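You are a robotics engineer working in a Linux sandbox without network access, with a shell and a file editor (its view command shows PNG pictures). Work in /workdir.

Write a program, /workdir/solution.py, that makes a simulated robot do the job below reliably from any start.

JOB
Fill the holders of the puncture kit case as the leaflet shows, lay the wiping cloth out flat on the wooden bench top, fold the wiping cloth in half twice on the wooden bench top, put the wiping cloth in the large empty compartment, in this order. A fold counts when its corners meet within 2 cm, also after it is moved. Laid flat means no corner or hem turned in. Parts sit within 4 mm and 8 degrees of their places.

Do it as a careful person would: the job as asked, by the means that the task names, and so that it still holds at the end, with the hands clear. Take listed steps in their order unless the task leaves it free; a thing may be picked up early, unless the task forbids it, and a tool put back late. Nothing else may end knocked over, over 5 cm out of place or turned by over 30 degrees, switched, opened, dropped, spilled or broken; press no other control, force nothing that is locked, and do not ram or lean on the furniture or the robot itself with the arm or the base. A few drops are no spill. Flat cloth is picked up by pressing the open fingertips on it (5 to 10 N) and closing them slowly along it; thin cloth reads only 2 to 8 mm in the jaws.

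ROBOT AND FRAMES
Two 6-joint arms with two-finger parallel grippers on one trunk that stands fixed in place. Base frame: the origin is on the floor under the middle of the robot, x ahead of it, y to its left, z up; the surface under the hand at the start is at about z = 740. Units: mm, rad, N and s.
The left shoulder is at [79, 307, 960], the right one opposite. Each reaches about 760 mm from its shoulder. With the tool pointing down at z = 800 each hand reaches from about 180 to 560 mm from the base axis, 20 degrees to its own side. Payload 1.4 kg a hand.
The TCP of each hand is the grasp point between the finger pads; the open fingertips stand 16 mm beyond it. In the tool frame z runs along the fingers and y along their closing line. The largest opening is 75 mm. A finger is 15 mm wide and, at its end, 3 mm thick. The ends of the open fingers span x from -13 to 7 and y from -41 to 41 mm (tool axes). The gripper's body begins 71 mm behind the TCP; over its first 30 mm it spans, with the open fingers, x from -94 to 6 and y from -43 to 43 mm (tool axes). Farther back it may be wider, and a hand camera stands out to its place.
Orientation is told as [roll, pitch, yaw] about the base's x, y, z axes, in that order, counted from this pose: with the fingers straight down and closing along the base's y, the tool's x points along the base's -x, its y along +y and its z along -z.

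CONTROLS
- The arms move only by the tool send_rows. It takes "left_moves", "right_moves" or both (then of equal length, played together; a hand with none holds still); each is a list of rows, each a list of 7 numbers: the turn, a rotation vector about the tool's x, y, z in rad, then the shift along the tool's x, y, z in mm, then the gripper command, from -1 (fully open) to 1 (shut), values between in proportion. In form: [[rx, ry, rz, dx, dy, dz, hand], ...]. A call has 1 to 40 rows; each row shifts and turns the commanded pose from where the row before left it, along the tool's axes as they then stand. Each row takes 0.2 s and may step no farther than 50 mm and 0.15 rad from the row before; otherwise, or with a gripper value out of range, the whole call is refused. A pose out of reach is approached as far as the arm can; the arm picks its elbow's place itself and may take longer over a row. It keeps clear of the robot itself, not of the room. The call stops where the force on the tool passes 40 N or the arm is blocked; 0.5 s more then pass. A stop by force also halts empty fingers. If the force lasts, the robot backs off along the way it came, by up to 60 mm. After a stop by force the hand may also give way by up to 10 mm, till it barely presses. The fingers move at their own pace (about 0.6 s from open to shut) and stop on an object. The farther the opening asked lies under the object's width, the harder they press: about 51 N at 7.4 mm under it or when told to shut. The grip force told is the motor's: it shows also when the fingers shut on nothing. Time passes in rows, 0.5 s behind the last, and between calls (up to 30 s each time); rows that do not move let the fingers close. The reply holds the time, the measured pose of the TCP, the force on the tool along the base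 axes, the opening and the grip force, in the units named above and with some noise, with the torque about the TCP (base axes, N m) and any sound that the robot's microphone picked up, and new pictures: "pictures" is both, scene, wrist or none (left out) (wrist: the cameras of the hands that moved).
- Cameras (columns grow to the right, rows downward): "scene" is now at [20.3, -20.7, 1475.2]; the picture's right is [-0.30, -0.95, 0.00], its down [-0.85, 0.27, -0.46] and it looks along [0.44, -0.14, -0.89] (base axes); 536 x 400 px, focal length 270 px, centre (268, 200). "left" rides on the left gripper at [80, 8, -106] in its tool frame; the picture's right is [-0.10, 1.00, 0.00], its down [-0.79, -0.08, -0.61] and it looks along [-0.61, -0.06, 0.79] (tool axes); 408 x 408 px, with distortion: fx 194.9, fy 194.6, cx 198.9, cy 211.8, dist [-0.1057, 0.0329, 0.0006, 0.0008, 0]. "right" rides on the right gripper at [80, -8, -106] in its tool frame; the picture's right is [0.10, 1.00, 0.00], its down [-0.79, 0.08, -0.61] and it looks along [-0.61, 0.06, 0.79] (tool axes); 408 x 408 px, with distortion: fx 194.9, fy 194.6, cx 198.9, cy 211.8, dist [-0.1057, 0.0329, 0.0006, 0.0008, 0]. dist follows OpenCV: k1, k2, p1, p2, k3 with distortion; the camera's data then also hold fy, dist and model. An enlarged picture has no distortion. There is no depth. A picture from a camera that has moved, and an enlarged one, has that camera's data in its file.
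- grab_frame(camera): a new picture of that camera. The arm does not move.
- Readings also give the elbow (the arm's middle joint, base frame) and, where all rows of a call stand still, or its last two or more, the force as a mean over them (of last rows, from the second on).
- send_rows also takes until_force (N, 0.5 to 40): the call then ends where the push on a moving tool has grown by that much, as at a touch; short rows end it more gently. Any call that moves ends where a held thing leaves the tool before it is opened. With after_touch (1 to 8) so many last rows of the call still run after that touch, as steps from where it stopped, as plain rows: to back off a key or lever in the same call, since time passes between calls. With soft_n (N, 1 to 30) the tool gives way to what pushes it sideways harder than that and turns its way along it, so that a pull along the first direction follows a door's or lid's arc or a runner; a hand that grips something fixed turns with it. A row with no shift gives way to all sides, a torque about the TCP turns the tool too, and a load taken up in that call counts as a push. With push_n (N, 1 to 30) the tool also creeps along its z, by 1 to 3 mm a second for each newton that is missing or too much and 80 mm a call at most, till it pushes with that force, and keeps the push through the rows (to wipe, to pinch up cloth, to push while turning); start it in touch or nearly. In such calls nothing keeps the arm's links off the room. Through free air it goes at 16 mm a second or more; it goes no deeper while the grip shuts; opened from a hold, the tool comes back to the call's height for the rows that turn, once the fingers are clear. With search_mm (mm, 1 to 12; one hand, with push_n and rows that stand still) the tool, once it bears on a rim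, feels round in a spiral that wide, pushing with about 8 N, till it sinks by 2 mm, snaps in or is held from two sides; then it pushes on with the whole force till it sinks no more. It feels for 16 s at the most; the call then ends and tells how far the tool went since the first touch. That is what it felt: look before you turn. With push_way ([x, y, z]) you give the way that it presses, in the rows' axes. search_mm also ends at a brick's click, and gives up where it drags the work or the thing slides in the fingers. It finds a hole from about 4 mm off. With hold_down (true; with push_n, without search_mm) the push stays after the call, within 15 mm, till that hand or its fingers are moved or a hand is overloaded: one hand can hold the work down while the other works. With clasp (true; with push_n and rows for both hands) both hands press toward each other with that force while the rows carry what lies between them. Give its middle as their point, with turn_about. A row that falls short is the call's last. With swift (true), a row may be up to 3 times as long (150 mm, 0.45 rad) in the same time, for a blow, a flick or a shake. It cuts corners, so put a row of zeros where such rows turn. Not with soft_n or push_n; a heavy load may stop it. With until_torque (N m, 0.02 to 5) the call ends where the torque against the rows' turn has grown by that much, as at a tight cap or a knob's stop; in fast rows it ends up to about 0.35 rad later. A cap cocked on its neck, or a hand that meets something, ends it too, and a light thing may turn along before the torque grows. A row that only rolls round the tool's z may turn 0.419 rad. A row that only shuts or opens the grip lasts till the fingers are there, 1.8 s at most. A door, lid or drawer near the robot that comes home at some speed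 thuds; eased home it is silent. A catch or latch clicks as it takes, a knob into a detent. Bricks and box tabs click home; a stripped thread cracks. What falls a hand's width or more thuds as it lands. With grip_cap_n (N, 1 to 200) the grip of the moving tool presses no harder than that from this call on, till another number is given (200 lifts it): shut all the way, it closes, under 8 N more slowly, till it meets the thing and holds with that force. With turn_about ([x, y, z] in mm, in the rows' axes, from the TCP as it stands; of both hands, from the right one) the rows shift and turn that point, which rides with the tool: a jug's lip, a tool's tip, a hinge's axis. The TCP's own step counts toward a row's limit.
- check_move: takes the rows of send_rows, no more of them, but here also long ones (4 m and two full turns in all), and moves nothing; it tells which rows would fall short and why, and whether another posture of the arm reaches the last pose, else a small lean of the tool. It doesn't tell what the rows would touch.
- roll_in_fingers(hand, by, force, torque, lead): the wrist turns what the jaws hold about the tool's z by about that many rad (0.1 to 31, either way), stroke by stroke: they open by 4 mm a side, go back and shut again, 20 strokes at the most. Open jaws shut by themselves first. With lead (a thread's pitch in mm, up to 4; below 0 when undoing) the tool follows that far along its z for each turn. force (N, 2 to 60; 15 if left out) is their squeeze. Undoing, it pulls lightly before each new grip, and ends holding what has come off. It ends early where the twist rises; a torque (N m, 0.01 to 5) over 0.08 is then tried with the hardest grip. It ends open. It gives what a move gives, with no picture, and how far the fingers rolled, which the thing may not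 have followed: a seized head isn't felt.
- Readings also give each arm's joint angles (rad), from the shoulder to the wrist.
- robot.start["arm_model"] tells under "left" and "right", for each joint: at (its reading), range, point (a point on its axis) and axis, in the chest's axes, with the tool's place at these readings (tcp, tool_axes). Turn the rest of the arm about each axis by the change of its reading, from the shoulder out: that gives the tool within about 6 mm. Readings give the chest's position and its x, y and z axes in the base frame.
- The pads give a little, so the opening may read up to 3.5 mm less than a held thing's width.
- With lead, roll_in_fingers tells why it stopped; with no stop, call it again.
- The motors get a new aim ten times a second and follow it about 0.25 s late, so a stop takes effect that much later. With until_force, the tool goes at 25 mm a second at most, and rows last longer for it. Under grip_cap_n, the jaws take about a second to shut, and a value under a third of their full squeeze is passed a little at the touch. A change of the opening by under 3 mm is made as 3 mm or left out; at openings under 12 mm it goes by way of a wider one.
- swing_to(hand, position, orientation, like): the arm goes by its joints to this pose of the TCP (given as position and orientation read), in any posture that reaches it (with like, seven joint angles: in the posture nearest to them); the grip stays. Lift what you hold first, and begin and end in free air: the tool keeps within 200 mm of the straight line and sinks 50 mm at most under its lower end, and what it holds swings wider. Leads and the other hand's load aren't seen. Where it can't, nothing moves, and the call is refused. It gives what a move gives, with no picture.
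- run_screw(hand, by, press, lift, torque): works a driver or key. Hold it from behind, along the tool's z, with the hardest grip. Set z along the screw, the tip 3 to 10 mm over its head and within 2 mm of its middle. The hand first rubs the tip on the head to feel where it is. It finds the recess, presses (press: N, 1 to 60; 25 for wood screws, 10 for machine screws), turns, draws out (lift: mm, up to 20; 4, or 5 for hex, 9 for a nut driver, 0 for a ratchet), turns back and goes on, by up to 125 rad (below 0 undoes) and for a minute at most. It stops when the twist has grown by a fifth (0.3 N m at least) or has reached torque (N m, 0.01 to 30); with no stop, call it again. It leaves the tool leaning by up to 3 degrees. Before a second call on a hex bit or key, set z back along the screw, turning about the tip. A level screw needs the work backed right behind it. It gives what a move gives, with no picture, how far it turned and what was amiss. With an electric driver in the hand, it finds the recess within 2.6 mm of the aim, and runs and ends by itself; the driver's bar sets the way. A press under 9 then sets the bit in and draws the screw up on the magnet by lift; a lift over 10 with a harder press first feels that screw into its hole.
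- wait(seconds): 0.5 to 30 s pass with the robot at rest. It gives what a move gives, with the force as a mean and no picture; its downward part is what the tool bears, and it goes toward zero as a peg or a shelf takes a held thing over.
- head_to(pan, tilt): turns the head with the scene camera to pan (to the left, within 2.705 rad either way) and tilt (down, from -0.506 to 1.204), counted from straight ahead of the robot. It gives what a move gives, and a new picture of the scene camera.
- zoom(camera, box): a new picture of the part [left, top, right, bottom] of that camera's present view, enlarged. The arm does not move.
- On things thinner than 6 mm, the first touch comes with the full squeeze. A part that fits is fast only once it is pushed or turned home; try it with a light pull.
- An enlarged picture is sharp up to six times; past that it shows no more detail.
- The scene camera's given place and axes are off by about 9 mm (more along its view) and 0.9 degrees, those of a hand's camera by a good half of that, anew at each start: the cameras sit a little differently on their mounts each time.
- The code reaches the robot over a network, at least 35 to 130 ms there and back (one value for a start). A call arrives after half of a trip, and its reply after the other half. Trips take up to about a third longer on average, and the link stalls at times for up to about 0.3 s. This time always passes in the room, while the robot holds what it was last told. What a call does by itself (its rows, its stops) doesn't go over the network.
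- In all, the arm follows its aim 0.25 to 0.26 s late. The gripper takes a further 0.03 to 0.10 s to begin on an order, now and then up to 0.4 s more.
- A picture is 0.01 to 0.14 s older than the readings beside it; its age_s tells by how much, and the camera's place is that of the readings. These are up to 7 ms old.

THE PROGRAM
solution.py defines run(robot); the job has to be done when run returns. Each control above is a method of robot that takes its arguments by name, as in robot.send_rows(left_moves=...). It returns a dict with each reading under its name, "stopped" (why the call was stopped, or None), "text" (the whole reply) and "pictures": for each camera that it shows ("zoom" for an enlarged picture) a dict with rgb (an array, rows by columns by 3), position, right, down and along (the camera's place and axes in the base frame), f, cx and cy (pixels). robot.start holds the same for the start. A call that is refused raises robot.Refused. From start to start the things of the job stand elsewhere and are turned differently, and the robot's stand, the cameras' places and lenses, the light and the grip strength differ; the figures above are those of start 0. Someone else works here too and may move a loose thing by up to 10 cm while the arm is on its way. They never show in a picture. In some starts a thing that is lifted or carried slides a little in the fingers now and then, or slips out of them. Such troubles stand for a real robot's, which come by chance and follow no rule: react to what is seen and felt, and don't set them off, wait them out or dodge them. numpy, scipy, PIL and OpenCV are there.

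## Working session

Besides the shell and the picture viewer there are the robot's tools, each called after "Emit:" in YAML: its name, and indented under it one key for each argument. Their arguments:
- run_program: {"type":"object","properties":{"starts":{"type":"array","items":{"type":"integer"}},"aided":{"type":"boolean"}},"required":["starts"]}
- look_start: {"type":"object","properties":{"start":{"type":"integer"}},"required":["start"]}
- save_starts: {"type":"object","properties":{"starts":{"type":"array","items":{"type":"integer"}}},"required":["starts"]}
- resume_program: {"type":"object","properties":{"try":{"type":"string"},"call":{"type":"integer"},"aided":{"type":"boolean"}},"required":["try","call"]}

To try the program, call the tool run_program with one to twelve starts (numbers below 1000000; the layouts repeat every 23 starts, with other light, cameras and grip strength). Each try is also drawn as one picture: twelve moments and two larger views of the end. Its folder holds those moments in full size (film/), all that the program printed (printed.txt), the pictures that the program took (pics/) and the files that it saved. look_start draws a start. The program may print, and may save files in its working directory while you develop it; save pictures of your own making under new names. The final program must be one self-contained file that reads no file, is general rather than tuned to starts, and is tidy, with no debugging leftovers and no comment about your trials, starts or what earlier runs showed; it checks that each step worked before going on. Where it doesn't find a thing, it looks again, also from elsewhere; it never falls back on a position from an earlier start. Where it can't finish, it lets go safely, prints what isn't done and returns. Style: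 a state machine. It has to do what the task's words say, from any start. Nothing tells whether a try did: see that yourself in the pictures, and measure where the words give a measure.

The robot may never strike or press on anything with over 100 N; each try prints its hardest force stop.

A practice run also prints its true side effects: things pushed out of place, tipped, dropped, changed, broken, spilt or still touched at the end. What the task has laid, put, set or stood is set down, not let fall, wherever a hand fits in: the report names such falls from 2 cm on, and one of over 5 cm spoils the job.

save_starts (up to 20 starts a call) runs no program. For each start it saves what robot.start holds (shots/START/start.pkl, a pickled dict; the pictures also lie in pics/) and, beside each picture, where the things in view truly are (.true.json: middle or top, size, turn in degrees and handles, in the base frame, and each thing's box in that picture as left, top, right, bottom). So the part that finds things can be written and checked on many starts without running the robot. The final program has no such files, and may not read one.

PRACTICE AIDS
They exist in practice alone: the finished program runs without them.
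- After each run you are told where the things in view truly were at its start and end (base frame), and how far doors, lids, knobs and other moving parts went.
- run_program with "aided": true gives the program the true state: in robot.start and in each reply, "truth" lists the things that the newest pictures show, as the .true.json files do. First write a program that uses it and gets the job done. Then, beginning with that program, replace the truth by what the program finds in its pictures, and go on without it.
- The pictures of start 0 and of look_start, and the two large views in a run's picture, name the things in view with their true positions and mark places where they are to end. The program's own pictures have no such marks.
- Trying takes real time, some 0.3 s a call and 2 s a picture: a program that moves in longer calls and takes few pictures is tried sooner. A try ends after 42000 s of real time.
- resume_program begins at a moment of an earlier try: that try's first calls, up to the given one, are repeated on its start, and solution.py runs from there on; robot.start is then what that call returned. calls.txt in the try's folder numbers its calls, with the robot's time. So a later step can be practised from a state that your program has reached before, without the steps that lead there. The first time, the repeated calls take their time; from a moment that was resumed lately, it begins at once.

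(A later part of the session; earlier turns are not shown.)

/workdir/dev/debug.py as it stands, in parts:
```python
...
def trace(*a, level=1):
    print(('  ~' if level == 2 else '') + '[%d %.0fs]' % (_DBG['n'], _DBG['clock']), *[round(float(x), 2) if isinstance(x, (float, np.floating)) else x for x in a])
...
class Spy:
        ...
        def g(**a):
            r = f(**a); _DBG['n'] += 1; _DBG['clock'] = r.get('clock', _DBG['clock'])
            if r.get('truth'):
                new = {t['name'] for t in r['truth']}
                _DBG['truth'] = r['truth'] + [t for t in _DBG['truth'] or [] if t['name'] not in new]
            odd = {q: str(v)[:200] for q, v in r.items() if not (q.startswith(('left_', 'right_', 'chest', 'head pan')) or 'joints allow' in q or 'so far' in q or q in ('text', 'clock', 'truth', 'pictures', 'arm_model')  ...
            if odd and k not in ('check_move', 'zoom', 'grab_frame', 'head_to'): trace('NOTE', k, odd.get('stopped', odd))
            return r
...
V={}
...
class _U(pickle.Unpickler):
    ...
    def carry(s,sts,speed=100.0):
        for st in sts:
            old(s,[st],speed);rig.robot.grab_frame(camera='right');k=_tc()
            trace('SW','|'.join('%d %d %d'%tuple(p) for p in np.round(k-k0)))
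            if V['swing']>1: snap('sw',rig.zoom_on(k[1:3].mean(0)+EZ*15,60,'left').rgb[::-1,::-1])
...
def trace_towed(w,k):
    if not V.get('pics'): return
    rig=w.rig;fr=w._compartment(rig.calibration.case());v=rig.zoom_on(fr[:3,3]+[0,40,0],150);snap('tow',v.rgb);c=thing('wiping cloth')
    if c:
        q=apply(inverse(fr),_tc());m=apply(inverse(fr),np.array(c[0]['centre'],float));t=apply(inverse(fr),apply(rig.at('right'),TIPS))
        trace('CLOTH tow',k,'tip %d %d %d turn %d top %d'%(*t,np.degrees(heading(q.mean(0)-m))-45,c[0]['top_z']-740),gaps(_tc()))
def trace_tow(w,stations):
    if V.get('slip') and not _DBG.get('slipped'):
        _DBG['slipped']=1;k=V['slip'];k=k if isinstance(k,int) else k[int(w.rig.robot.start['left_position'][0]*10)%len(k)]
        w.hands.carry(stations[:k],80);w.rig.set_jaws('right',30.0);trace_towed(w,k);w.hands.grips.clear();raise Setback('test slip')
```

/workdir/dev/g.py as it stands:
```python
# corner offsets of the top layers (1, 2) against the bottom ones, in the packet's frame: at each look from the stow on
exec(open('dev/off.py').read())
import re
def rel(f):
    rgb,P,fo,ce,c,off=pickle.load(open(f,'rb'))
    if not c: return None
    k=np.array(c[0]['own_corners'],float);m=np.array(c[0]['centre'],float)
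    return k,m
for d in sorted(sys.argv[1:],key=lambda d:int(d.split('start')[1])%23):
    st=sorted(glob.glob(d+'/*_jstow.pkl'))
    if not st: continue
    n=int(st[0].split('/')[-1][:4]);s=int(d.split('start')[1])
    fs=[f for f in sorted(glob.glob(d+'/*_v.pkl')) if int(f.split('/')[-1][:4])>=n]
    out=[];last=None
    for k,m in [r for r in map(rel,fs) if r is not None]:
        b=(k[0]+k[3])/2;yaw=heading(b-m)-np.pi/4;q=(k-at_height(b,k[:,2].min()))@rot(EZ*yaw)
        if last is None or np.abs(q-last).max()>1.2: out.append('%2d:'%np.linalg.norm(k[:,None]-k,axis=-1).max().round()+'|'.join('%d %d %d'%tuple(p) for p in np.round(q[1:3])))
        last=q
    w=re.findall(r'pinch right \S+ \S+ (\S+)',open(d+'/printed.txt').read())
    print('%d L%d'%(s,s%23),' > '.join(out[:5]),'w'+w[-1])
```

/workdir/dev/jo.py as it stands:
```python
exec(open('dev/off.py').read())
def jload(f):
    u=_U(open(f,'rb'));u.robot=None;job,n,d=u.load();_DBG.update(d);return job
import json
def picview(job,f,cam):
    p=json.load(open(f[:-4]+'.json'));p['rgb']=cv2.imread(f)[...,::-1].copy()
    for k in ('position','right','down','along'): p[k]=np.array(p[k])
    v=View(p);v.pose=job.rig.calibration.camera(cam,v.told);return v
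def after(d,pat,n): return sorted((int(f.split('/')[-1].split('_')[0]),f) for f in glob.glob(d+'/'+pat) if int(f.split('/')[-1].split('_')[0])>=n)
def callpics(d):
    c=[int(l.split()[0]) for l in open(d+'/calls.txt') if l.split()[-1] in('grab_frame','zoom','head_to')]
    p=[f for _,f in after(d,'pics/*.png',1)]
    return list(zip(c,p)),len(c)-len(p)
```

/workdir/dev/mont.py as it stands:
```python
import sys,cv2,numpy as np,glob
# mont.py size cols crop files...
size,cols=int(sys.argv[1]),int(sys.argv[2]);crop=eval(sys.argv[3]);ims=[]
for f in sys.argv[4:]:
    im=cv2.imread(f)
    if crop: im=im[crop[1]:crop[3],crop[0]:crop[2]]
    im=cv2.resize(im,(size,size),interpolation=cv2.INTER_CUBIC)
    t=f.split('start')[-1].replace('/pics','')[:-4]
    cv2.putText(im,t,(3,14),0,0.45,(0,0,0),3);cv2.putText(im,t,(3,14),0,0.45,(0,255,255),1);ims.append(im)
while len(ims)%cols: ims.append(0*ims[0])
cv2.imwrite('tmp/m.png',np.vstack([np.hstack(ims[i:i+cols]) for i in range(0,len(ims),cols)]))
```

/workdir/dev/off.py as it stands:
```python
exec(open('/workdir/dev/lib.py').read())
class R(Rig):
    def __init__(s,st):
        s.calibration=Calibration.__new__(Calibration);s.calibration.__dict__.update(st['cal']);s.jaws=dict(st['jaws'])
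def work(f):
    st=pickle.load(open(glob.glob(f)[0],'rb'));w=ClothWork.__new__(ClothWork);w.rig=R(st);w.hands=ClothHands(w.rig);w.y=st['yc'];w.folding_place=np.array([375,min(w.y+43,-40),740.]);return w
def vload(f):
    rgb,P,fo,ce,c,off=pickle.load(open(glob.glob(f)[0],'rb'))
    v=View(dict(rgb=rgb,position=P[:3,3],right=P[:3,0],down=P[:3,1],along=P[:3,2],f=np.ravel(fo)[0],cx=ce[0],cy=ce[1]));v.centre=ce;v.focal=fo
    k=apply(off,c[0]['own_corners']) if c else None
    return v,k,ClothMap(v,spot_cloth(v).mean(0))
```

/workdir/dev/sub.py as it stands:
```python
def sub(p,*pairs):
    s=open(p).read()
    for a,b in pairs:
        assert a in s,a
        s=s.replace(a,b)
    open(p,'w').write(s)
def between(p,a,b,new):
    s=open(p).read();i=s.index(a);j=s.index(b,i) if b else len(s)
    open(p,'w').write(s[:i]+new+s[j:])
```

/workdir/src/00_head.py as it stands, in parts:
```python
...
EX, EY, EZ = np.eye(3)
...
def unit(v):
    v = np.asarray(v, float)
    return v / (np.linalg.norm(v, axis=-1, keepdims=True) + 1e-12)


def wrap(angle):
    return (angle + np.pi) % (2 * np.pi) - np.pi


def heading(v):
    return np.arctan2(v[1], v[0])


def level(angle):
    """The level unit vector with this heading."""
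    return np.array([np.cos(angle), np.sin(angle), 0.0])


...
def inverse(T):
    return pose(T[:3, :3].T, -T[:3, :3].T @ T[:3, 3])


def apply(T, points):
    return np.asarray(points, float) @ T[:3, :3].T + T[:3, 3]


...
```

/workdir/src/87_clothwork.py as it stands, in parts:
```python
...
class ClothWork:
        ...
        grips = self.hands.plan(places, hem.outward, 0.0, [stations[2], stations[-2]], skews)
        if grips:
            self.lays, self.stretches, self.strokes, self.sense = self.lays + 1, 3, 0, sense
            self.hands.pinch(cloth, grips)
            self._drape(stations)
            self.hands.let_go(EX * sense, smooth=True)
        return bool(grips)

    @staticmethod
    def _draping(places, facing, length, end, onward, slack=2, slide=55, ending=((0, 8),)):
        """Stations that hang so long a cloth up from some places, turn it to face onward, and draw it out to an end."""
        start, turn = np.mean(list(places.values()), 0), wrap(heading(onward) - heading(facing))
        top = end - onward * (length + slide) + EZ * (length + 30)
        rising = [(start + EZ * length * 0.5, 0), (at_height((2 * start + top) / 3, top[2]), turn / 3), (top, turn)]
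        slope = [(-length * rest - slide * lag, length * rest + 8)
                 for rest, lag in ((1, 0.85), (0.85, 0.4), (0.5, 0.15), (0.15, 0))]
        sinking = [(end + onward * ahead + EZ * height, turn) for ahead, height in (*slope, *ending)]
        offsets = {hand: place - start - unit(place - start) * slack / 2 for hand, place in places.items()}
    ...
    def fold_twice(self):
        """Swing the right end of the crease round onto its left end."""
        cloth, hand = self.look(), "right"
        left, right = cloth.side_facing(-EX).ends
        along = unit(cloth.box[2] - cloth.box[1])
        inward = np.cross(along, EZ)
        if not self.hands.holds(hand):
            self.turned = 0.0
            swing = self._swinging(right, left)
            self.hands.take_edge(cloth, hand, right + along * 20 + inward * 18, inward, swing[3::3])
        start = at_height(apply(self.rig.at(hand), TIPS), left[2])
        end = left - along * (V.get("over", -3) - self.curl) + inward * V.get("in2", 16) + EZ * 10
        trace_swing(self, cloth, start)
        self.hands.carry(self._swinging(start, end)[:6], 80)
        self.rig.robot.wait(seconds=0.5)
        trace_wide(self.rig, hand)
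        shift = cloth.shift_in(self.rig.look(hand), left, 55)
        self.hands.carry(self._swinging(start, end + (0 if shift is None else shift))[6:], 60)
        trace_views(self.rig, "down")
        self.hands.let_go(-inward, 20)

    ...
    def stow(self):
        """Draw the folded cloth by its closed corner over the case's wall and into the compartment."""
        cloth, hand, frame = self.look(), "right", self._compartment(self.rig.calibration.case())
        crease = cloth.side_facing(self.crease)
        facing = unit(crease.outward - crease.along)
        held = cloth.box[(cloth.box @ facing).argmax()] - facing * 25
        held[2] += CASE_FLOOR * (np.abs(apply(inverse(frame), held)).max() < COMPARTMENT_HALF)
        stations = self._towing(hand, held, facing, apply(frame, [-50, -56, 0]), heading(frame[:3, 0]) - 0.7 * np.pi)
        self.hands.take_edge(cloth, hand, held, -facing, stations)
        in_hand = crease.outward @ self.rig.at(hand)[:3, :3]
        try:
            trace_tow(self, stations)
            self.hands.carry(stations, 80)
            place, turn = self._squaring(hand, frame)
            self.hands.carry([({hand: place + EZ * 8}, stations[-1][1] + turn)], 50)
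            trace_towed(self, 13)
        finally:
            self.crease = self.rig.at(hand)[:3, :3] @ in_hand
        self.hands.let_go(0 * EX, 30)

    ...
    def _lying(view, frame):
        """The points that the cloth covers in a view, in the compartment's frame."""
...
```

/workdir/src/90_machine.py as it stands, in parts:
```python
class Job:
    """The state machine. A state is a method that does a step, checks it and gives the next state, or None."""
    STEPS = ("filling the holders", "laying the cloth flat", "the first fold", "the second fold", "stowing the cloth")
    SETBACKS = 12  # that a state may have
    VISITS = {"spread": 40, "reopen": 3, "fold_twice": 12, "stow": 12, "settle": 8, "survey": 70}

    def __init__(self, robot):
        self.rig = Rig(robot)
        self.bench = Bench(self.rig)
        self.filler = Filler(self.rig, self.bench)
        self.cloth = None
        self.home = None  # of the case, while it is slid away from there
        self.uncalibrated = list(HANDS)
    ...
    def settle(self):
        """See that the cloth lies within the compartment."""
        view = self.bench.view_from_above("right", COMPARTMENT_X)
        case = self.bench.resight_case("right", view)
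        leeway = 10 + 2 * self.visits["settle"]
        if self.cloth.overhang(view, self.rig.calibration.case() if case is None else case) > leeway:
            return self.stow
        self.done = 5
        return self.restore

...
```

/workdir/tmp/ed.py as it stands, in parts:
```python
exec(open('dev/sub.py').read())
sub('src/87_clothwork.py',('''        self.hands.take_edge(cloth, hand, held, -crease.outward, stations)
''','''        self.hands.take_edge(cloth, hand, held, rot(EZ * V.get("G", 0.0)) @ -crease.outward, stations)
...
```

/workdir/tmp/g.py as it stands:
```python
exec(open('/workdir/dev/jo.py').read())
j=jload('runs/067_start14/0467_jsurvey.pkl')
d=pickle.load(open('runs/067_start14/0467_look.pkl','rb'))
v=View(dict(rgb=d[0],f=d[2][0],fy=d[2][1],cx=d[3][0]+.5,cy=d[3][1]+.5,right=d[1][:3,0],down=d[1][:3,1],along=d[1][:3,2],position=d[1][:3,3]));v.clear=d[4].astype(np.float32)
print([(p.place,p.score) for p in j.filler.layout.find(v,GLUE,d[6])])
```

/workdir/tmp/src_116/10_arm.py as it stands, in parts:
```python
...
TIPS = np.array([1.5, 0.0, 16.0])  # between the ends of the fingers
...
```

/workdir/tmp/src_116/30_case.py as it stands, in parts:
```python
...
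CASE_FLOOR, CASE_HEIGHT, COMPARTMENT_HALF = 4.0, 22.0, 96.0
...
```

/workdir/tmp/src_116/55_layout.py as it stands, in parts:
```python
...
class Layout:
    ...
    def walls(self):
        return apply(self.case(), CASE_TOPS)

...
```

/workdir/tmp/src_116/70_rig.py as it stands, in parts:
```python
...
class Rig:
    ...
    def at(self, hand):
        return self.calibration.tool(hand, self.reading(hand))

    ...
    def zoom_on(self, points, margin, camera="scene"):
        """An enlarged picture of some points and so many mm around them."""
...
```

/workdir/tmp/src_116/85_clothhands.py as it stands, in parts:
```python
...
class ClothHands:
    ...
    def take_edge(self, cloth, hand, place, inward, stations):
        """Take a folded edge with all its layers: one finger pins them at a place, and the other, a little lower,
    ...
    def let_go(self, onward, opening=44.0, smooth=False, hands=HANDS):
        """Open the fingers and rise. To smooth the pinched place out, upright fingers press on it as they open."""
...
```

Emit:
run_program:
  starts: [150,152,153,156,157,159,161,162,163,167,170,172]
  aided: true

```text
start 150: the program ran to its end; ended at 296 s after 220 calls; force stops 0; side effects: none; picture: runs/124_start150/film.png
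truly, at the start (base frame, mm): puncture kit case middle [449.0, -153.0, 751.0], turned -73.0 degrees; tyre lever middle [380.0, 193.0, 755.0], turned -90.0 degrees; tyre lever middle [380.0, 103.0, 755.0], turned -90.0 degrees; gas cartridge middle [380.0, 147.0, 760.0], turned -90.0 degrees; gas cartridge middle [380.0, 57.0, 760.0], turned -90.0 degrees; patch tin middle [250.0, 64.0, 760.0], turned -90.0 degrees; spoke key middle [250.0, 134.0, 757.0], turned -90.0 degrees; glue bottle middle [257.0, 246.0, 753.0], turned 180.0 degrees; wiping cloth middle [610.0, 206.0, 755.0], its own corners [[632.0, 230.0, 741.0], [674.0, 159.0, 741.0], [527.0, 148.0, 743.0], [554.0, 328.0, 741.0]], 30% lying open; wooden bench top top [590.0, -300.0, 740.0], turned -90.0 degrees; large empty compartment top [541.0, -125.0, 744.0], turned -73.0 degrees; puncture parts board middle [320.0, 125.0, 746.0], turned -90.0 degrees
truly, at the end (base frame, mm): puncture kit case middle [411.0, -560.0, 751.0], turned -72.0 degrees; tyre lever middle [380.0, 193.0, 755.0], turned -90.0 degrees; tyre lever middle [380.0, 103.0, 755.0], turned -90.0 degrees; gas cartridge middle [380.0, 147.0, 760.0], turned -90.0 degrees; gas cartridge middle [380.0, 57.0, 760.0], turned -90.0 degrees; patch tin middle [250.0, 64.0, 760.0], turned -90.0 degrees; spoke key middle [250.0, 134.0, 757.0], turned -90.0 degrees; glue bottle middle [257.0, 246.0, 753.0], turned 180.0 degrees; wiping cloth middle [482.0, -517.0, 749.0], its own corners [[500.0, -430.0, 751.0], [495.0, -432.0, 764.0], [497.0, -430.0, 768.0], [501.0, -431.0, 745.0]], 26% lying open; wooden bench top top [590.0, -300.0, 740.0], turned -90.0 degrees; large empty compartment top [502.0, -531.0, 744.0], turned -72.0 degrees;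 puncture parts board middle [320.0, 125.0, 746.0], turned -90.0 degrees

start 152: the program ran to its end; ended at 337 s after 254 calls; force stops 0; side effects: none; picture: runs/124_start152/film.png
truly, at the start (base frame, mm): puncture kit case middle [474.0, -106.0, 751.0], turned -79.0 degrees; tyre lever middle [464.0, 243.0, 755.0], turned -94.0 degrees; tyre lever middle [458.0, 154.0, 755.0], turned -94.0 degrees; gas cartridge middle [427.0, 200.0, 760.0], turned 79.0 degrees; gas cartridge middle [455.0, 108.0, 760.0], turned -94.0 degrees; patch tin middle [362.0, 126.0, 760.0], turned 83.0 degrees; spoke key middle [330.0, 193.0, 757.0], turned -94.0 degrees; glue bottle middle [318.0, 270.0, 775.0], turned 12.0 degrees; wiping cloth middle [653.0, 198.0, 759.0], its own corners [[687.0, 237.0, 744.0], [715.0, 177.0, 741.0], [569.0, 144.0, 741.0], [565.0, 292.0, 741.0]], 27% lying open; wooden bench top top [640.0, -250.0, 740.0], turned -90.0 degrees; large empty compartment top [568.0, -87.0, 744.0], turned -79.0 degrees; puncture parts board middle [399.0, 179.0, 746.0], turned -94.0 degrees
truly, at the end (base frame, mm): puncture kit case middle [390.0, -500.0, 751.0], turned -77.0 degrees; tyre lever middle [464.0, 243.0, 755.0], turned -94.0 degrees; tyre lever middle [458.0, 154.0, 755.0], turned -94.0 degrees; gas cartridge middle [427.0, 200.0, 760.0], turned 79.0 degrees; gas cartridge middle [455.0, 108.0, 760.0], turned -94.0 degrees; patch tin middle [362.0, 126.0, 760.0], turned 83.0 degrees; spoke key middle [330.0, 193.0, 757.0], turned -94.0 degrees; glue bottle middle [318.0, 270.0, 775.0], turned 12.0 degrees; wiping cloth middle [460.0, -474.0, 748.0], its own corners [[497.0, -398.0, 747.0], [472.0, -393.0, 754.0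], [495.0, -385.0, 760.0], [497.0, -398.0, 745.0]], 28% lying open; wooden bench top top [640.0, -250.0, 740.0], turned -90.0 degrees; large empty compartment top [483.0, -478.0, 744.0], turned -77.0 degrees; puncture parts board middle [399.0, 179.0, 746.0], turned -94.0 degrees

start 153: the program ran to its end; ended at 487 s after 375 calls; force stops 1, the hardest at 72 N; side effects: none; picture: runs/124_start153/film.png
truly, at the start (base frame, mm): puncture kit case middle [509.0, -108.0, 751.0], turned -105.0 degrees; tyre lever middle [374.0, 264.0, 755.0], turned 142.0 degrees; tyre lever middle [443.0, 142.0, 755.0], turned -92.0 degrees; gas cartridge middle [387.0, 181.0, 760.0], turned -98.0 degrees; gas cartridge middle [442.0, 96.0, 760.0], turned -92.0 degrees; patch tin middle [312.0, 108.0, 760.0], turned -92.0 degrees; spoke key middle [303.0, 165.0, 757.0], turned 83.0 degrees; glue bottle middle [297.0, 261.0, 775.0], turned 48.0 degrees; wiping cloth middle [696.0, 203.0, 757.0], its own corners [[736.0, 236.0, 745.0], [761.0, 156.0, 741.0], [597.0, 145.0, 743.0], [656.0, 317.0, 742.0]], 29% lying open; wooden bench top top [640.0, -250.0, 740.0], turned -90.0 degrees; large empty compartment top [602.0, -132.0, 744.0], turned -105.0 degrees; puncture parts board middle [384.0, 166.0, 746.0], turned -92.0 degrees
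truly, at the end (base frame, mm): puncture kit case middle [399.0, -522.0, 751.0], turned -104.0 degrees; tyre lever middle [374.0, 264.0, 755.0], turned 142.0 degrees; tyre lever middle [443.0, 142.0, 755.0], turned -92.0 degrees; gas cartridge middle [387.0, 180.0, 760.0], turned -98.0 degrees; gas cartridge middle [442.0, 96.0, 760.0], turned -92.0 degrees; patch tin middle [312.0, 108.0, 760.0], turned -92.0 degrees; spoke key middle [303.0, 165.0, 757.0], turned 83.0 degrees; glue bottle middle [297.0, 261.0, 775.0], turned 48.0 degrees; wiping cloth middle [466.0, -536.0, 750.0], its own corners [[520.0, -466.0, 746.0], [509.0, -457.0, 755.0], [518.0, -461.0, 753.0], [522.0, -471.0, 745.0]], 26% lying open; wooden bench top top [640.0, -250.0, 740.0], turned -90.0 degrees; large empty compartment top [492.0, -545.0, 744.0], turned -104.0 degrees; puncture parts board middle [384.0, 166.0, 746.0], turned -92.0 degrees

start 156: the program ran to its end; ended at 320 s after 229 calls; force stops 0; side effects: none; picture: runs/124_start156/film.png
truly, at the start (base frame, mm): puncture kit case middle [446.0, -235.0, 751.0], turned 96.0 degrees; tyre lever middle [417.0, 121.0, 751.0], turned -80.0 degrees; tyre lever middle [401.0, -4.0, 755.0], turned -90.0 degrees; gas cartridge middle [401.0, 40.0, 760.0], turned -90.0 degrees; gas cartridge middle [416.0, -50.0, 760.0], turned -89.0 degrees; patch tin middle [280.0, -66.0, 760.0], turned 153.0 degrees; spoke key middle [314.0, 18.0, 757.0], turned -87.0 degrees; glue bottle middle [291.0, 154.0, 753.0], turned 1.0 degrees; wiping cloth middle [609.0, 126.0, 755.0], its own corners [[681.0, 136.0, 741.0], [662.0, 65.0, 741.0], [499.0, 109.0, 743.0], [626.0, 236.0, 727.0]], 30% lying open; large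 empty compartment top [350.0, -246.0, 744.0], turned 96.0 degrees; torch middle [439.0, 594.0, 970.0], turned 1.0 degrees; puncture parts board middle [341.0, 18.0, 746.0], turned -90.0 degrees
truly, at the end (base frame, mm): puncture kit case middle [410.0, -655.0, 751.0], turned 98.0 degrees; tyre lever middle [417.0, 121.0, 751.0], turned -80.0 degrees; tyre lever middle [401.0, -4.0, 755.0], turned -90.0 degrees; gas cartridge middle [401.0, 40.0, 760.0], turned -90.0 degrees; gas cartridge middle [416.0, -50.0, 760.0], turned -89.0 degrees; patch tin middle [280.0, -66.0, 760.0], turned 153.0 degrees; spoke key middle [314.0, 18.0, 757.0], turned -87.0 degrees; wiping cloth middle [299.0, -666.0, 749.0], its own corners [[339.0, -592.0, 747.0], [337.0, -580.0, 752.0], [343.0, -580.0, 753.0], [342.0, -591.0, 745.0]], 26% lying open; wooden bench top top [590.0, -400.0, 740.0], turned -90.0 degrees; large empty compartment top [315.0, -668.0, 744.0], turned 98.0 degrees

start 157: the program ran to its end; ended at 279 s after 203 calls; force stops 0; side effects: none; picture: runs/124_start157/film.png
truly, at the start (base frame, mm): puncture kit case middle [405.0, -140.0, 751.0], turned -102.0 degrees; tyre lever middle [398.0, 185.0, 755.0], turned -89.0 degrees; tyre lever middle [399.0, 95.0, 755.0], turned -89.0 degrees; gas cartridge middle [398.0, 139.0, 760.0], turned -89.0 degrees; gas cartridge middle [399.0, 49.0, 760.0], turned -89.0 degrees; patch tin middle [279.0, 52.0, 760.0], turned 15.0 degrees; spoke key middle [268.0, 125.0, 757.0], turned -89.0 degrees; glue bottle middle [298.0, 195.0, 775.0], turned -83.0 degrees; wiping cloth middle [598.0, 155.0, 759.0], its own corners [[633.0, 175.0, 741.0], [656.0, 104.0, 741.0], [521.0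, 88.0, 744.0], [564.0, 282.0, 741.0]], 30% lying open; wooden bench top top [590.0, -300.0, 740.0], turned -90.0 degrees; large empty compartment top [499.0, -160.0, 744.0], turned -102.0 degrees; torch middle [439.0, 694.0, 970.0], turned 1.0 degrees; puncture parts board middle [339.0, 117.0, 746.0], turned -89.0 degrees
truly, at the end (base frame, mm): puncture kit case middle [406.0, -560.0, 751.0], turned -102.0 degrees; tyre lever middle [398.0, 185.0, 755.0], turned -89.0 degrees; tyre lever middle [399.0, 95.0, 755.0], turned -89.0 degrees; gas cartridge middle [398.0, 139.0, 760.0], turned -89.0 degrees; gas cartridge middle [399.0, 49.0, 760.0], turned -89.0 degrees; patch tin middle [279.0, 52.0, 760.0], turned 15.0 degrees; spoke key middle [268.0, 125.0, 757.0], turned -89.0 degrees; glue bottle middle [298.0, 195.0, 775.0], turned -83.0 degrees; wiping cloth middle [479.0, -559.0, 750.0], its own corners [[530.0, -490.0, 747.0], [528.0, -489.0, 763.0], [535.0, -483.0, 770.0], [532.0, -494.0, 745.0]], 26% lying open; wooden bench top top [590.0, -300.0, 740.0], turned -90.0 degrees; large empty compartment top [500.0, -579.0, 744.0], turned -102.0 degrees; puncture parts board middle [339.0, 117.0, 746.0], turned -89.0 degrees

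start 159: the program ran to its end; ended at 256 s after 188 calls; force stops 0; side effects: none; picture: runs/124_start159/film.png
truly, at the start (base frame, mm): puncture kit case middle [356.0, -215.0, 751.0], turned -87.0 degrees; tyre lever middle [309.0, 179.0, 754.0], turned 17.0 degrees; tyre lever middle [309.0, 54.0, 755.0], turned -95.0 degrees; gas cartridge middle [313.0, 97.0, 760.0], turned -95.0 degrees; gas cartridge middle [338.0, 3.0, 760.0], turned -101.0 degrees; patch tin middle [177.0, 26.0, 760.0], turned -95.0 degrees; spoke key middle [198.0, 103.0, 757.0], turned 41.0 degrees; glue bottle middle [225.0, 152.0, 775.0], turned -173.0 degrees; wiping cloth middle [576.0, 206.0, 759.0], its own corners [[622.0, 229.0, 741.0], [639.0, 157.0, 741.0], [488.0, 156.0, 744.0], [541.0, 276.0, 692.0]], 26% lying open; wooden bench top top [540.0, -350.0, 740.0], turned -90.0 degrees; large empty compartment top [452.0, -210.0, 744.0], turned -87.0 degrees; puncture parts board middle [251.0, 80.0, 746.0], turned -95.0 degrees
truly, at the end (base frame, mm): puncture kit case middle [404.0, -578.0, 751.0], turned -87.0 degrees; tyre lever middle [309.0, 179.0, 754.0], turned 17.0 degrees; tyre lever middle [309.0, 54.0, 755.0], turned -95.0 degrees; gas cartridge middle [313.0, 97.0, 760.0], turned -95.0 degrees; gas cartridge middle [338.0, 3.0, 760.0], turned -101.0 degrees; patch tin middle [177.0, 26.0, 760.0], turned -95.0 degrees; spoke key middle [198.0, 103.0, 757.0], turned 41.0 degrees; glue bottle middle [225.0, 152.0, 775.0], turned -173.0 degrees; wiping cloth middle [484.0, -575.0, 748.0], its own corners [[539.0, -508.0, 746.0], [531.0, -493.0, 752.0], [537.0, -492.0, 754.0], [541.0, -509.0, 745.0]], 27% lying open; wooden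 bench top top [540.0, -350.0, 740.0], turned -90.0 degrees; large empty compartment top [500.0, -573.0, 744.0], turned -87.0 degrees

start 161: the program ran to its end; ended at 275 s after 195 calls; force stops 0; side effects: none; picture: runs/124_start161/film.png
truly, at the start (base frame, mm): puncture kit case middle [422.0, -237.0, 751.0], turned -80.0 degrees; tyre lever middle [430.0, 115.0, 754.0], turned -154.0 degrees; tyre lever middle [375.0, 1.0, 755.0], turned -99.0 degrees; gas cartridge middle [381.0, 44.0, 760.0], turned -99.0 degrees; gas cartridge middle [368.0, -45.0, 760.0], turned -99.0 degrees; patch tin middle [240.0, -18.0, 760.0], turned -99.0 degrees; spoke key middle [251.0, 51.0, 757.0], turned -99.0 degrees; glue bottle middle [305.0, 110.0, 775.0], turned -87.0 degrees; wiping cloth middle [620.0, 58.0, 755.0], its own corners [[685.0, 81.0, 741.0], [686.0, 8.0, 741.0], [523.0, 1.0, 743.0], [595.0, 186.0, 741.0]], 31% lying open; large empty compartment top [516.0, -221.0, 744.0], turned -80.0 degrees; torch middle [439.0, 594.0, 970.0], turned 1.0 degrees; puncture parts board middle [319.0, 31.0, 746.0], turned -99.0 degrees
truly, at the end (base frame, mm): puncture kit case middle [409.0, -655.0, 751.0], turned -79.0 degrees; tyre lever middle [430.0, 115.0, 754.0], turned -154.0 degrees; tyre lever middle [375.0, 1.0, 755.0], turned -99.0 degrees; gas cartridge middle [381.0, 44.0, 760.0], turned -99.0 degrees; gas cartridge middle [368.0, -45.0, 760.0], turned -99.0 degrees; patch tin middle [240.0, -18.0, 760.0], turned -99.0 degrees; spoke key middle [251.0, 51.0, 757.0], turned -99.0 degrees; glue bottle middle [305.0, 110.0, 775.0], turned -87.0 degrees; wiping cloth middle [492.0, -641.0, 748.0], its own corners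 [[535.0, -566.0, 747.0], [531.0, -553.0, 750.0], [537.0, -553.0, 751.0], [535.0, -566.0, 745.0]], 27% lying open; wooden bench top top [590.0, -400.0, 740.0], turned -90.0 degrees; large empty compartment top [503.0, -636.0, 744.0], turned -79.0 degrees

start 162: the program ran to its end; ended at 281 s after 202 calls; force stops 0; side effects: none; picture: runs/124_start162/film.png
truly, at the start (base frame, mm): puncture kit case middle [389.0, -122.0, 751.0], turned 118.0 degrees; tyre lever middle [337.0, 268.0, 755.0], turned -74.0 degrees; tyre lever middle [330.0, 153.0, 755.0], turned -90.0 degrees; gas cartridge middle [330.0, 197.0, 760.0], turned -90.0 degrees; gas cartridge middle [330.0, 107.0, 760.0], turned -90.0 degrees; patch tin middle [200.0, 114.0, 760.0], turned -90.0 degrees; spoke key middle [200.0, 184.0, 757.0], turned -90.0 degrees; glue bottle middle [225.0, 242.0, 775.0], turned -52.0 degrees; wiping cloth middle [610.0, 237.0, 761.0], its own corners [[646.0, 266.0, 741.0], [678.0, 196.0, 741.0], [530.0, 184.0, 741.0], [574.0, 355.0, 741.0]], 32% lying open; wooden bench top top [540.0, -250.0, 740.0], turned -90.0 degrees; large empty compartment top [304.0, -167.0, 744.0], turned 118.0 degrees; puncture parts board middle [270.0, 175.0, 746.0], turned -90.0 degrees
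truly, at the end (base frame, mm): puncture kit case middle [409.0, -538.0, 751.0], turned 120.0 degrees; tyre lever middle [330.0, 153.0, 755.0], turned -90.0 degrees; gas cartridge middle [330.0, 197.0, 760.0], turned -90.0 degrees; gas cartridge middle [330.0, 107.0, 760.0], turned -90.0 degrees; patch tin middle [200.0, 114.0, 760.0], turned -90.0 degrees; wiping cloth middle [308.0, -589.0, 748.0], its own corners [[329.0, -509.0, 746.0], [317.0, -495.0, 753.0], [322.0, -494.0, 756.0], [330.0, -509.0, 745.0]], 28% lying open; wooden bench top top [540.0, -250.0, 740.0], turned -90.0 degrees; large empty compartment top [326.0, -586.0, 744.0], turned 120.0 degrees; puncture parts board middle [270.0, 175.0, 746.0], turned -90.0 degrees

start 163: the program ran to its end; ended at 577 s after 423 calls; force stops 0; side effects: none; picture: runs/124_start163/film.png
truly, at the start (base frame, mm): puncture kit case middle [339.0, -52.0, 751.0], turned -91.0 degrees; tyre lever middle [395.0, 105.0, 755.0], turned -90.0 degrees; tyre lever middle [330.0, 153.0, 755.0], turned -90.0 degrees; gas cartridge middle [330.0, 197.0, 760.0], turned -90.0 degrees; gas cartridge middle [284.0, 100.0, 760.0], turned -61.0 degrees; patch tin middle [349.0, 258.0, 760.0], turned -45.0 degrees; spoke key middle [248.0, 238.0, 757.0], turned 10.0 degrees; glue bottle middle [182.0, 129.0, 775.0], turned -170.0 degrees; wiping cloth middle [555.0, 296.0, 757.0], its own corners [[578.0, 324.0, 744.0], [626.0, 273.0, 741.0], [494.0, 244.0, 741.0], [462.0, 387.0, 739.0]], 27% lying open; wooden bench top top [540.0, -250.0, 740.0], turned -90.0 degrees; large empty compartment top [435.0, -54.0, 744.0], turned -91.0 degrees; puncture parts board middle [270.0, 175.0, 746.0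], turned -90.0 degrees
truly, at the end (base frame, mm): puncture kit case middle [404.0, -475.0, 751.0], turned -91.0 degrees; tyre lever middle [395.0, 105.0, 755.0], turned -90.0 degrees; tyre lever middle [330.0, 153.0, 755.0], turned -90.0 degrees; gas cartridge middle [330.0, 197.0, 760.0], turned -90.0 degrees; gas cartridge middle [284.0, 100.0, 760.0], turned -61.0 degrees; patch tin middle [349.0, 258.0, 760.0], turned -45.0 degrees; spoke key middle [248.0, 238.0, 757.0], turned 10.0 degrees; glue bottle middle [182.0, 129.0, 775.0], turned -170.0 degrees; wiping cloth middle [469.0, -470.0, 751.0], its own corners [[499.0, -385.0, 746.0], [493.0, -385.0, 756.0], [503.0, -394.0, 761.0], [512.0, -397.0, 745.0]], 26% lying open; wooden bench top top [540.0, -250.0, 740.0], turned -90.0 degrees; large empty compartment top [500.0, -476.0, 744.0], turned -91.0 degrees; puncture parts board middle [270.0, 175.0, 746.0], turned -90.0 degrees

start 167: the program ran to its end; ended at 268 s after 204 calls; force stops 0; side effects: none; picture: runs/124_start167/film.png
truly, at the start (base frame, mm): puncture kit case middle [453.0, -196.0, 751.0], turned -105.0 degrees; tyre lever middle [475.0, 170.0, 754.0], turned -110.0 degrees; tyre lever middle [439.0, 48.0, 755.0], turned -89.0 degrees; gas cartridge middle [438.0, 92.0, 760.0], turned -89.0 degrees; gas cartridge middle [484.0, -6.0, 760.0], turned -105.0 degrees; patch tin middle [310.0, 6.0, 760.0], turned -89.0 degrees; spoke key middle [308.0, 76.0, 757.0], turned -89.0 degrees; glue bottle middle [342.0, 152.0, 775.0], turned -35.0 degrees; wiping cloth middle [689.0, 132.0, 756.0], its own corners [[745.0, 161.0, 741.0], [758.0, 89.0, 741.0], [627.0, 53.0, 743.0], [675.0, 258.0,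 741.0]], 32% lying open; wooden bench top top [640.0, -350.0, 740.0], turned -90.0 degrees; large empty compartment top [546.0, -220.0, 744.0], turned -105.0 degrees; torch middle [489.0, 644.0, 970.0], turned 1.0 degrees; puncture parts board middle [378.0, 69.0, 746.0], turned -89.0 degrees
truly, at the end (base frame, mm): puncture kit case middle [404.0, -615.0, 751.0], turned -103.0 degrees; tyre lever middle [475.0, 170.0, 754.0], turned -110.0 degrees; tyre lever middle [439.0, 48.0, 755.0], turned -89.0 degrees; gas cartridge middle [438.0, 92.0, 760.0], turned -89.0 degrees; gas cartridge middle [484.0, -6.0, 760.0], turned -105.0 degrees; patch tin middle [310.0, 6.0, 760.0], turned -89.0 degrees; spoke key middle [308.0, 76.0, 757.0], turned -89.0 degrees; glue bottle middle [342.0, 152.0, 775.0], turned -35.0 degrees; wiping cloth middle [490.0, -632.0, 748.0], its own corners [[552.0, -575.0, 746.0], [557.0, -560.0, 751.0], [559.0, -561.0, 753.0], [552.0, -576.0, 745.0]], 27% lying open; wooden bench top top [640.0, -350.0, 740.0], turned -90.0 degrees; large empty compartment top [498.0, -637.0, 744.0], turned -103.0 degrees

start 170: the program ran to its end; ended at 267 s after 188 calls; force stops 0; side effects: none; picture: runs/124_start170/film.png
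truly, at the start (base frame, mm): puncture kit case middle [404.0, -262.0, 751.0], turned -75.0 degrees; tyre lever middle [338.0, 110.0, 755.0], turned -113.0 degrees; tyre lever middle [380.0, 3.0, 755.0], turned -90.0 degrees; gas cartridge middle [520.0, 53.0, 751.0], turned -37.0 degrees; gas cartridge middle [355.0, -43.0, 760.0], turned 90.0 degrees; patch tin middle [266.0, -28.0, 760.0], turned -91.0 degrees; spoke key middle [451.0, -41.0, 755.0], turned -16.0 degrees; glue bottle middle [238.0, 167.0, 753.0], turned 0.0 degrees; wiping cloth middle [643.0, 116.0, 757.0], its own corners [[665.0, 154.0, 741.0], [726.0, 106.0, 741.0], [583.0, 24.0, 742.0], [556.0, 221.0, 741.0]], 31% lying open; wooden bench top top [590.0, -400.0, 740.0], turned -90.0 degrees; large empty compartment top [497.0, -237.0, 744.0], turned -75.0 degrees; torch middle [439.0, 594.0, 970.0], turned 1.0 degrees; puncture parts board middle [320.0, 25.0, 746.0], turned -90.0 degrees
truly, at the end (base frame, mm): puncture kit case middle [406.0, -656.0, 751.0], turned -73.0 degrees; tyre lever middle [338.0, 110.0, 755.0], turned -113.0 degrees; tyre lever middle [380.0, 3.0, 755.0], turned -90.0 degrees; gas cartridge middle [473.0, 87.0, 751.0], turned -36.0 degrees; gas cartridge middle [355.0, -43.0, 760.0], turned 90.0 degrees; patch tin middle [266.0, -28.0, 760.0], turned -91.0 degrees; spoke key middle [451.0, -41.0, 755.0], turned -16.0 degrees; glue bottle middle [238.0, 167.0, 753.0], turned 0.0 degrees; wiping cloth middle [482.0, -635.0, 748.0], its own corners [[510.0, -556.0, 746.0], [511.0, -540.0, 747.0], [517.0, -541.0, 748.0], [508.0, -556.0, 745.0]], 28% lying open; wooden bench top top [590.0, -400.0, 740.0], turned -90.0 degrees; large empty compartment top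 [498.0, -627.0, 744.0], turned -73.0 degrees

start 172: the program ran to its end; ended at 293 s after 219 calls; force stops 0; side effects: none; picture: runs/124_start172/film.png
truly, at the start (base frame, mm): puncture kit case middle [453.0, -28.0, 751.0], turned -99.0 degrees; tyre lever middle [367.0, 325.0, 754.0], turned -34.0 degrees; tyre lever middle [385.0, 202.0, 755.0], turned -93.0 degrees; gas cartridge middle [387.0, 245.0, 760.0], turned -93.0 degrees; gas cartridge middle [383.0, 155.0, 760.0], turned -93.0 degrees; patch tin middle [268.0, 177.0, 760.0], turned 42.0 degrees; spoke key middle [289.0, 240.0, 757.0], turned 93.0 degrees; glue bottle middle [291.0, 293.0, 775.0], turned -9.0 degrees; wiping cloth middle [601.0, 311.0, 757.0], its own corners [[632.0, 347.0, 745.0], [666.0, 295.0, 741.0], [518.0, 282.0, 741.0], [532.0, 416.0, 741.0]], 28% lying open; wooden bench top top [590.0, -200.0, 740.0], turned -90.0 degrees; large empty compartment top [547.0, -44.0, 744.0], turned -99.0 degrees; puncture parts board middle [326.0, 226.0, 746.0], turned -93.0 degrees
truly, at the end (base frame, mm): puncture kit case middle [405.0, -442.0, 751.0], turned -98.0 degrees; tyre lever middle [367.0, 325.0, 754.0], turned -34.0 degrees; tyre lever middle [385.0, 202.0, 755.0], turned -93.0 degrees; gas cartridge middle [387.0, 245.0, 760.0], turned -93.0 degrees; gas cartridge middle [383.0, 155.0, 760.0], turned -93.0 degrees; patch tin middle [268.0, 177.0, 760.0], turned 42.0 degrees; spoke key middle [289.0, 240.0, 757.0], turned 93.0 degrees; glue bottle middle [291.0, 293.0, 775.0], turned -9.0 degrees; wiping cloth middle [486.0, -455.0, 748.0], its own corners [[555.0, -407.0, 746.0], [553.0, -386.0, 752.0], [555.0, -386.0, 754.0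], [555.0, -416.0, 745.0]], 28% lying open; wooden bench top top [590.0, -200.0, 740.0], turned -90.0 degrees; large empty compartment top [500.0, -456.0, 744.0], turned -98.0 degrees; puncture parts board middle [326.0, 226.0, 746.0], turned -93.0 degrees
```

```bash
cd /workdir && python3 dev/g.py runs/124_*; for d in runs/124_*; do echo ${d: -3} $(grep -h "CLOTH tow\|CLOTH in\|SETB\|CLOTH squ" $d/printed.txt | sed 's/^[^]]*] //; s/CLOTH //; s/ gap.*//' | tr '\n' ';' | cut -c1-260); done; python3 dev/mont.py 260 6 None $(for d in runs/124_*; do ls $d/*_tow.jpg | head -1; done)
```

```text
161 L0 16:-1 13 4|6 12 6 w2.2
162 L1 24:-3 21 7|2 18 10 > 21:-5 18 8|1 16 11 > 21:-4 18 8|1 17 11 w2.9
163 L2 23:4 15 7|12 14 11 > 27:-2 4 23|2 0 27 > 20:3 8 13|6 6 16 > 20:-6 8 10|-3 0 15 > 27:-11 10 12|-6 -2 16 w3.0
167 L6 21:0 15 6|4 16 9 > 20:4 16 6|6 16 9 w5.5
170 L9 16:2 13 2|8 11 5 > 18:8 15 2|13 12 3 > 18:9 13 2|14 10 3 w5.6
172 L11 35:-11 22 8|-10 26 12 > 31:-8 23 7|-6 24 9 w4.9
150 L12 20:-2 13 8|5 14 11 > 20:-9 3 14|-4 1 20 > 23:-5 2 19|-3 2 23 w1.7
152 L14 31:-25 10 7|3 23 13 > 26:-22 8 12|1 9 18 > 27:-22 13 9|2 13 15 w3.8
153 L15 25:-4 13 9|3 18 13 > 23:-10 6 15|-6 5 22 > 27:-6 7 21|-4 8 25 > 20:-7 9 14|-5 9 16 > 20:-8 14 9|-3 10 8 w0.0
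156 L18 17:-1 14 6|6 12 7 > 14:-1 11 8|5 10 9 w2.6
157 L19 25:-8 9 10|5 17 13 > 35:-9 0 25|1 2 35 > 27:-3 3 18|5 8 25 w4.0
159 L21 22:-11 12 10|3 17 11 > 20:-7 16 7|-2 17 10 w2.8
150 in 93 -7 19;square [-44.35 -52.38] [33.21 88.38] [-63.09 -47.54];tow 13 tip -56 -51 13 turn 20 top 31;in 100 -16 20;
152 in 94 -8 22;square [-50.95 -53.42] [38.14 90.61] [-70.95 -50.13];tow 13 tip -63 -52 9 turn -1 top 30;in 95 -19 12;
153 in 107 -16 31;square [-48.47 -50.93] [21.54 96.99] [-72.28 -57.42];tow 13 tip -69 -55 10 turn 15 top 30;in 119 -32 15;in 108 -24 24;square [-51.82 -54.78] [10.49 97.67] [-75.6 -63.37];tow 13 tip -69 -61 9 turn 14 top 37;in 120 -34 11;in 106 -21 22;square [-51
156 in 90 11 16;square [-47.44 -52.6 ] [36.35 89.82] [-66.99 -48.85];tow 13 tip -59 -51 11 turn 11 top 28;in 95 -16 6;
157 in 97 -8 24;square [-48.7 -52.62] [30.76 85.79] [-66.46 -45.89];tow 13 tip -62 -45 8 turn 22 top 33;in 105 -20 17;
159 in 93 -8 15;square [-49.5 -54.1] [38.43 91.41] [-70.09 -51.91];tow 13 tip -62 -53 13 turn 7 top 33;in 94 -17 0;
161 in 93 -7 14;square [-47.36 -52.29] [42.38 90.62] [-67.34 -48.86];tow 13 tip -63 -51 12 turn 9 top 32;in 91 -13 0;
162 in 91 10 14;square [-49.19 -51.56] [40.5 88.11] [-67.37 -45.17];tow 13 tip -64 -46 8 turn 2 top 23;in 94 -20 8;
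163 in 110 -19 29;square [-50.41 -51.9 ] [19.07 96.2 ] [-73.76 -57.54];tow 13 tip -69 -55 7 turn 22 top 31;in 121 -36 12;in 113 -25 23;square [-50.18 -53.73] [ 9.79 91.61] [-70.96 -54.92];tow 13 tip -70 -52 5 turn 24 top 38;in 124 -38 5;in 113 -26 21;square [-48.9
167 in 94 -1 20;square [-43.58 -50.66] [41.23 93.15] [-65.34 -50.64];tow 13 tip -52 -54 15 turn 10 top 33;in 93 -7 5;
170 in 91 -7 16;square [-45.96 -50.09] [41.51 89.2 ] [-64.96 -45.1 ];tow 13 tip -62 -51 14 turn 5 top 39;in 94 -15 -1;
172 in 101 -13 23;square [-45.62 -50.42] [ 36.34 100.45] [-71.64 -59.05];tow 13 tip -64 -56 9 turn 11 top 25;in 92 -18 2;
```

View /workdir/tmp/m.png

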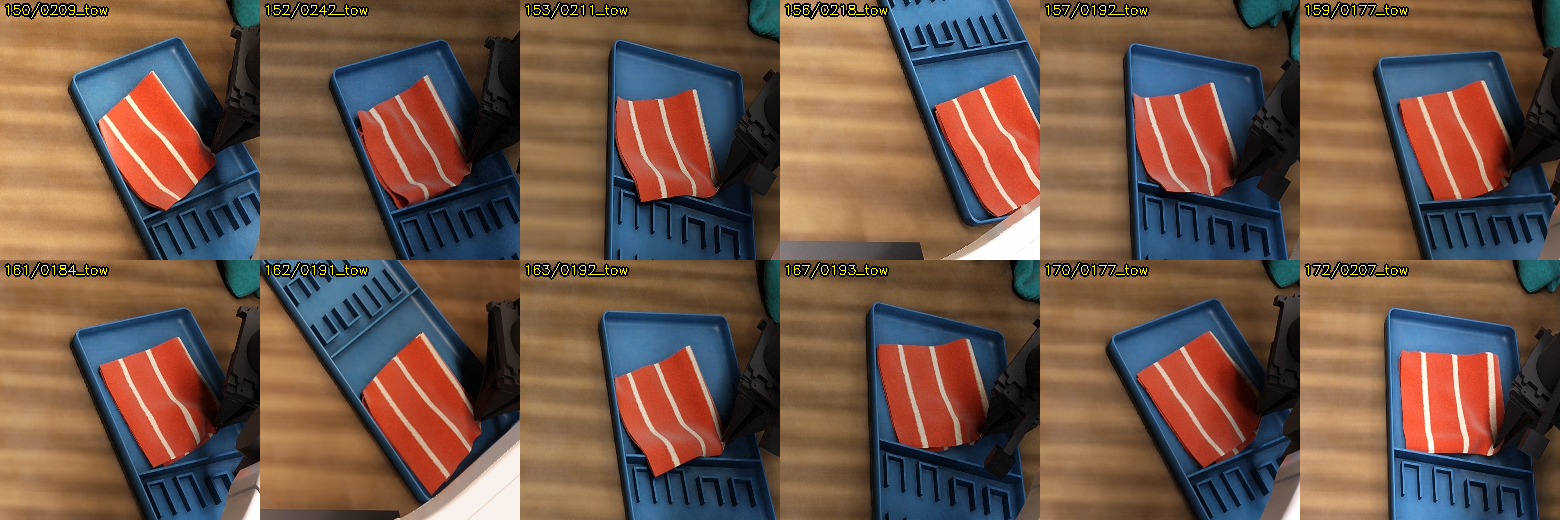

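```bash
cd /workdir && python3 - <<'E'
exec(open('dev/sub.py').read())
between('src/87_clothwork.py','        stations = self._towing(hand, held','    @staticmethod\n    def _lying','''        stations = self._towing(hand, held, facing, frame)
        self.hands.take_edge(cloth, hand, held, -facing, stations)
        in_hand = crease.outward @ self.rig.at(hand)[:3, :3]
        try:
            trace_tow(self, stations)
            self.hands.carry(stations, 80)
            self.hands.carry([({hand: self._clearing(hand, frame) + EZ * 8}, stations[-1][1])], 50)
            trace_towed(self, 13)
        finally:
            self.crease = self.rig.at(hand)[:3, :3] @ in_hand
        self.hands.let_go(0 * EX, 30)

    @staticmethod
    def _towing(hand, start, facing, frame):
        """Stations on a curve over the wall. The hand turns with the trailing cloth, and at last onto the diagonal."""
        end, diagonal = apply(frame, V.get("end", [-42, -58, 0])), heading(frame[:3, 0]) - 0.75 * np.pi
        run = min(np.linalg.norm(end - start) / 2, 200)
        gate, bend = (end - level(diagonal + V.get("W", 0.15)) * run * share for share in (1, 1.3))
        path = [(1 - t) ** 2 * start + 2 * t * (1 - t) * bend + t ** 2 * gate for t in np.linspace(0, 1, 61)]
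        path += list(np.linspace(gate, end, 61)[1:])
        tail, stations = start - facing * 95, []
        for step, point in enumerate(path):
            tail = point - unit(point - tail) * 95
            yaw = np.interp(step, (70, 110), (heading(point - tail), diagonal - V.get("Y", 0.05)))
            height = min(np.interp(step, (0, 40, 60, 100, 120), (12, 25, 50, 45, 12)), 12 + run / 2)
            stations.append(({hand: point + EZ * height}, wrap(yaw - heading(facing))))
        return stations[10::10]

    def _clearing(self, hand, frame):
        """Where the held corner has to go on to, for the corners that trail behind it to come clear of the walls."""
        points = self._lying(self.rig.zoom_on(frame[:3, 3], 160), frame)
        held, last = apply(inverse(frame) @ self.rig.at(hand), TIPS) * [1, 1, 0], points[points.sum(1).argmax()]
        pull = np.interp(last.max() - COMPARTMENT_HALF, (-16, 6), (3, 25))
        trace("CLOTH clear %d %d; %d %d; %d" % (*held[:2], *last[:2], pull))
        return apply(frame, np.maximum(held + unit(held - last) * pull, 22 - COMPARTMENT_HALF))

''')
sub('src/87_clothwork.py',('V.get("over", -3)','V.get("short", 9)'))
sub('src/90_machine.py',('leeway = 10 + 2 * self.visits["settle"]','leeway = 25 + 5 * self.visits["settle"]'),('"settle": 8','"settle": 6'))
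E
dev/j.sh "pics=1,nofill=1,stop='restore'"; cat > dev/tw.sh <<'E'
python3 dev/g.py runs/$1_*; for d in runs/$1_*; do echo ${d: -3} $(grep -h "CLOTH tow\|CLOTH in\|SETB\|CLOTH clear" $d/printed.txt | sed 's/^[^]]*] //; s/CLOTH //; s/ gap.*//' | tr '\n' ';' | cut -c1-200); done; python3 dev/mont.py 260 6 None $(for d in runs/$1_*; do ls $d/*_tow.jpg | tail -1; done)
E
```

```text
(no output)
```

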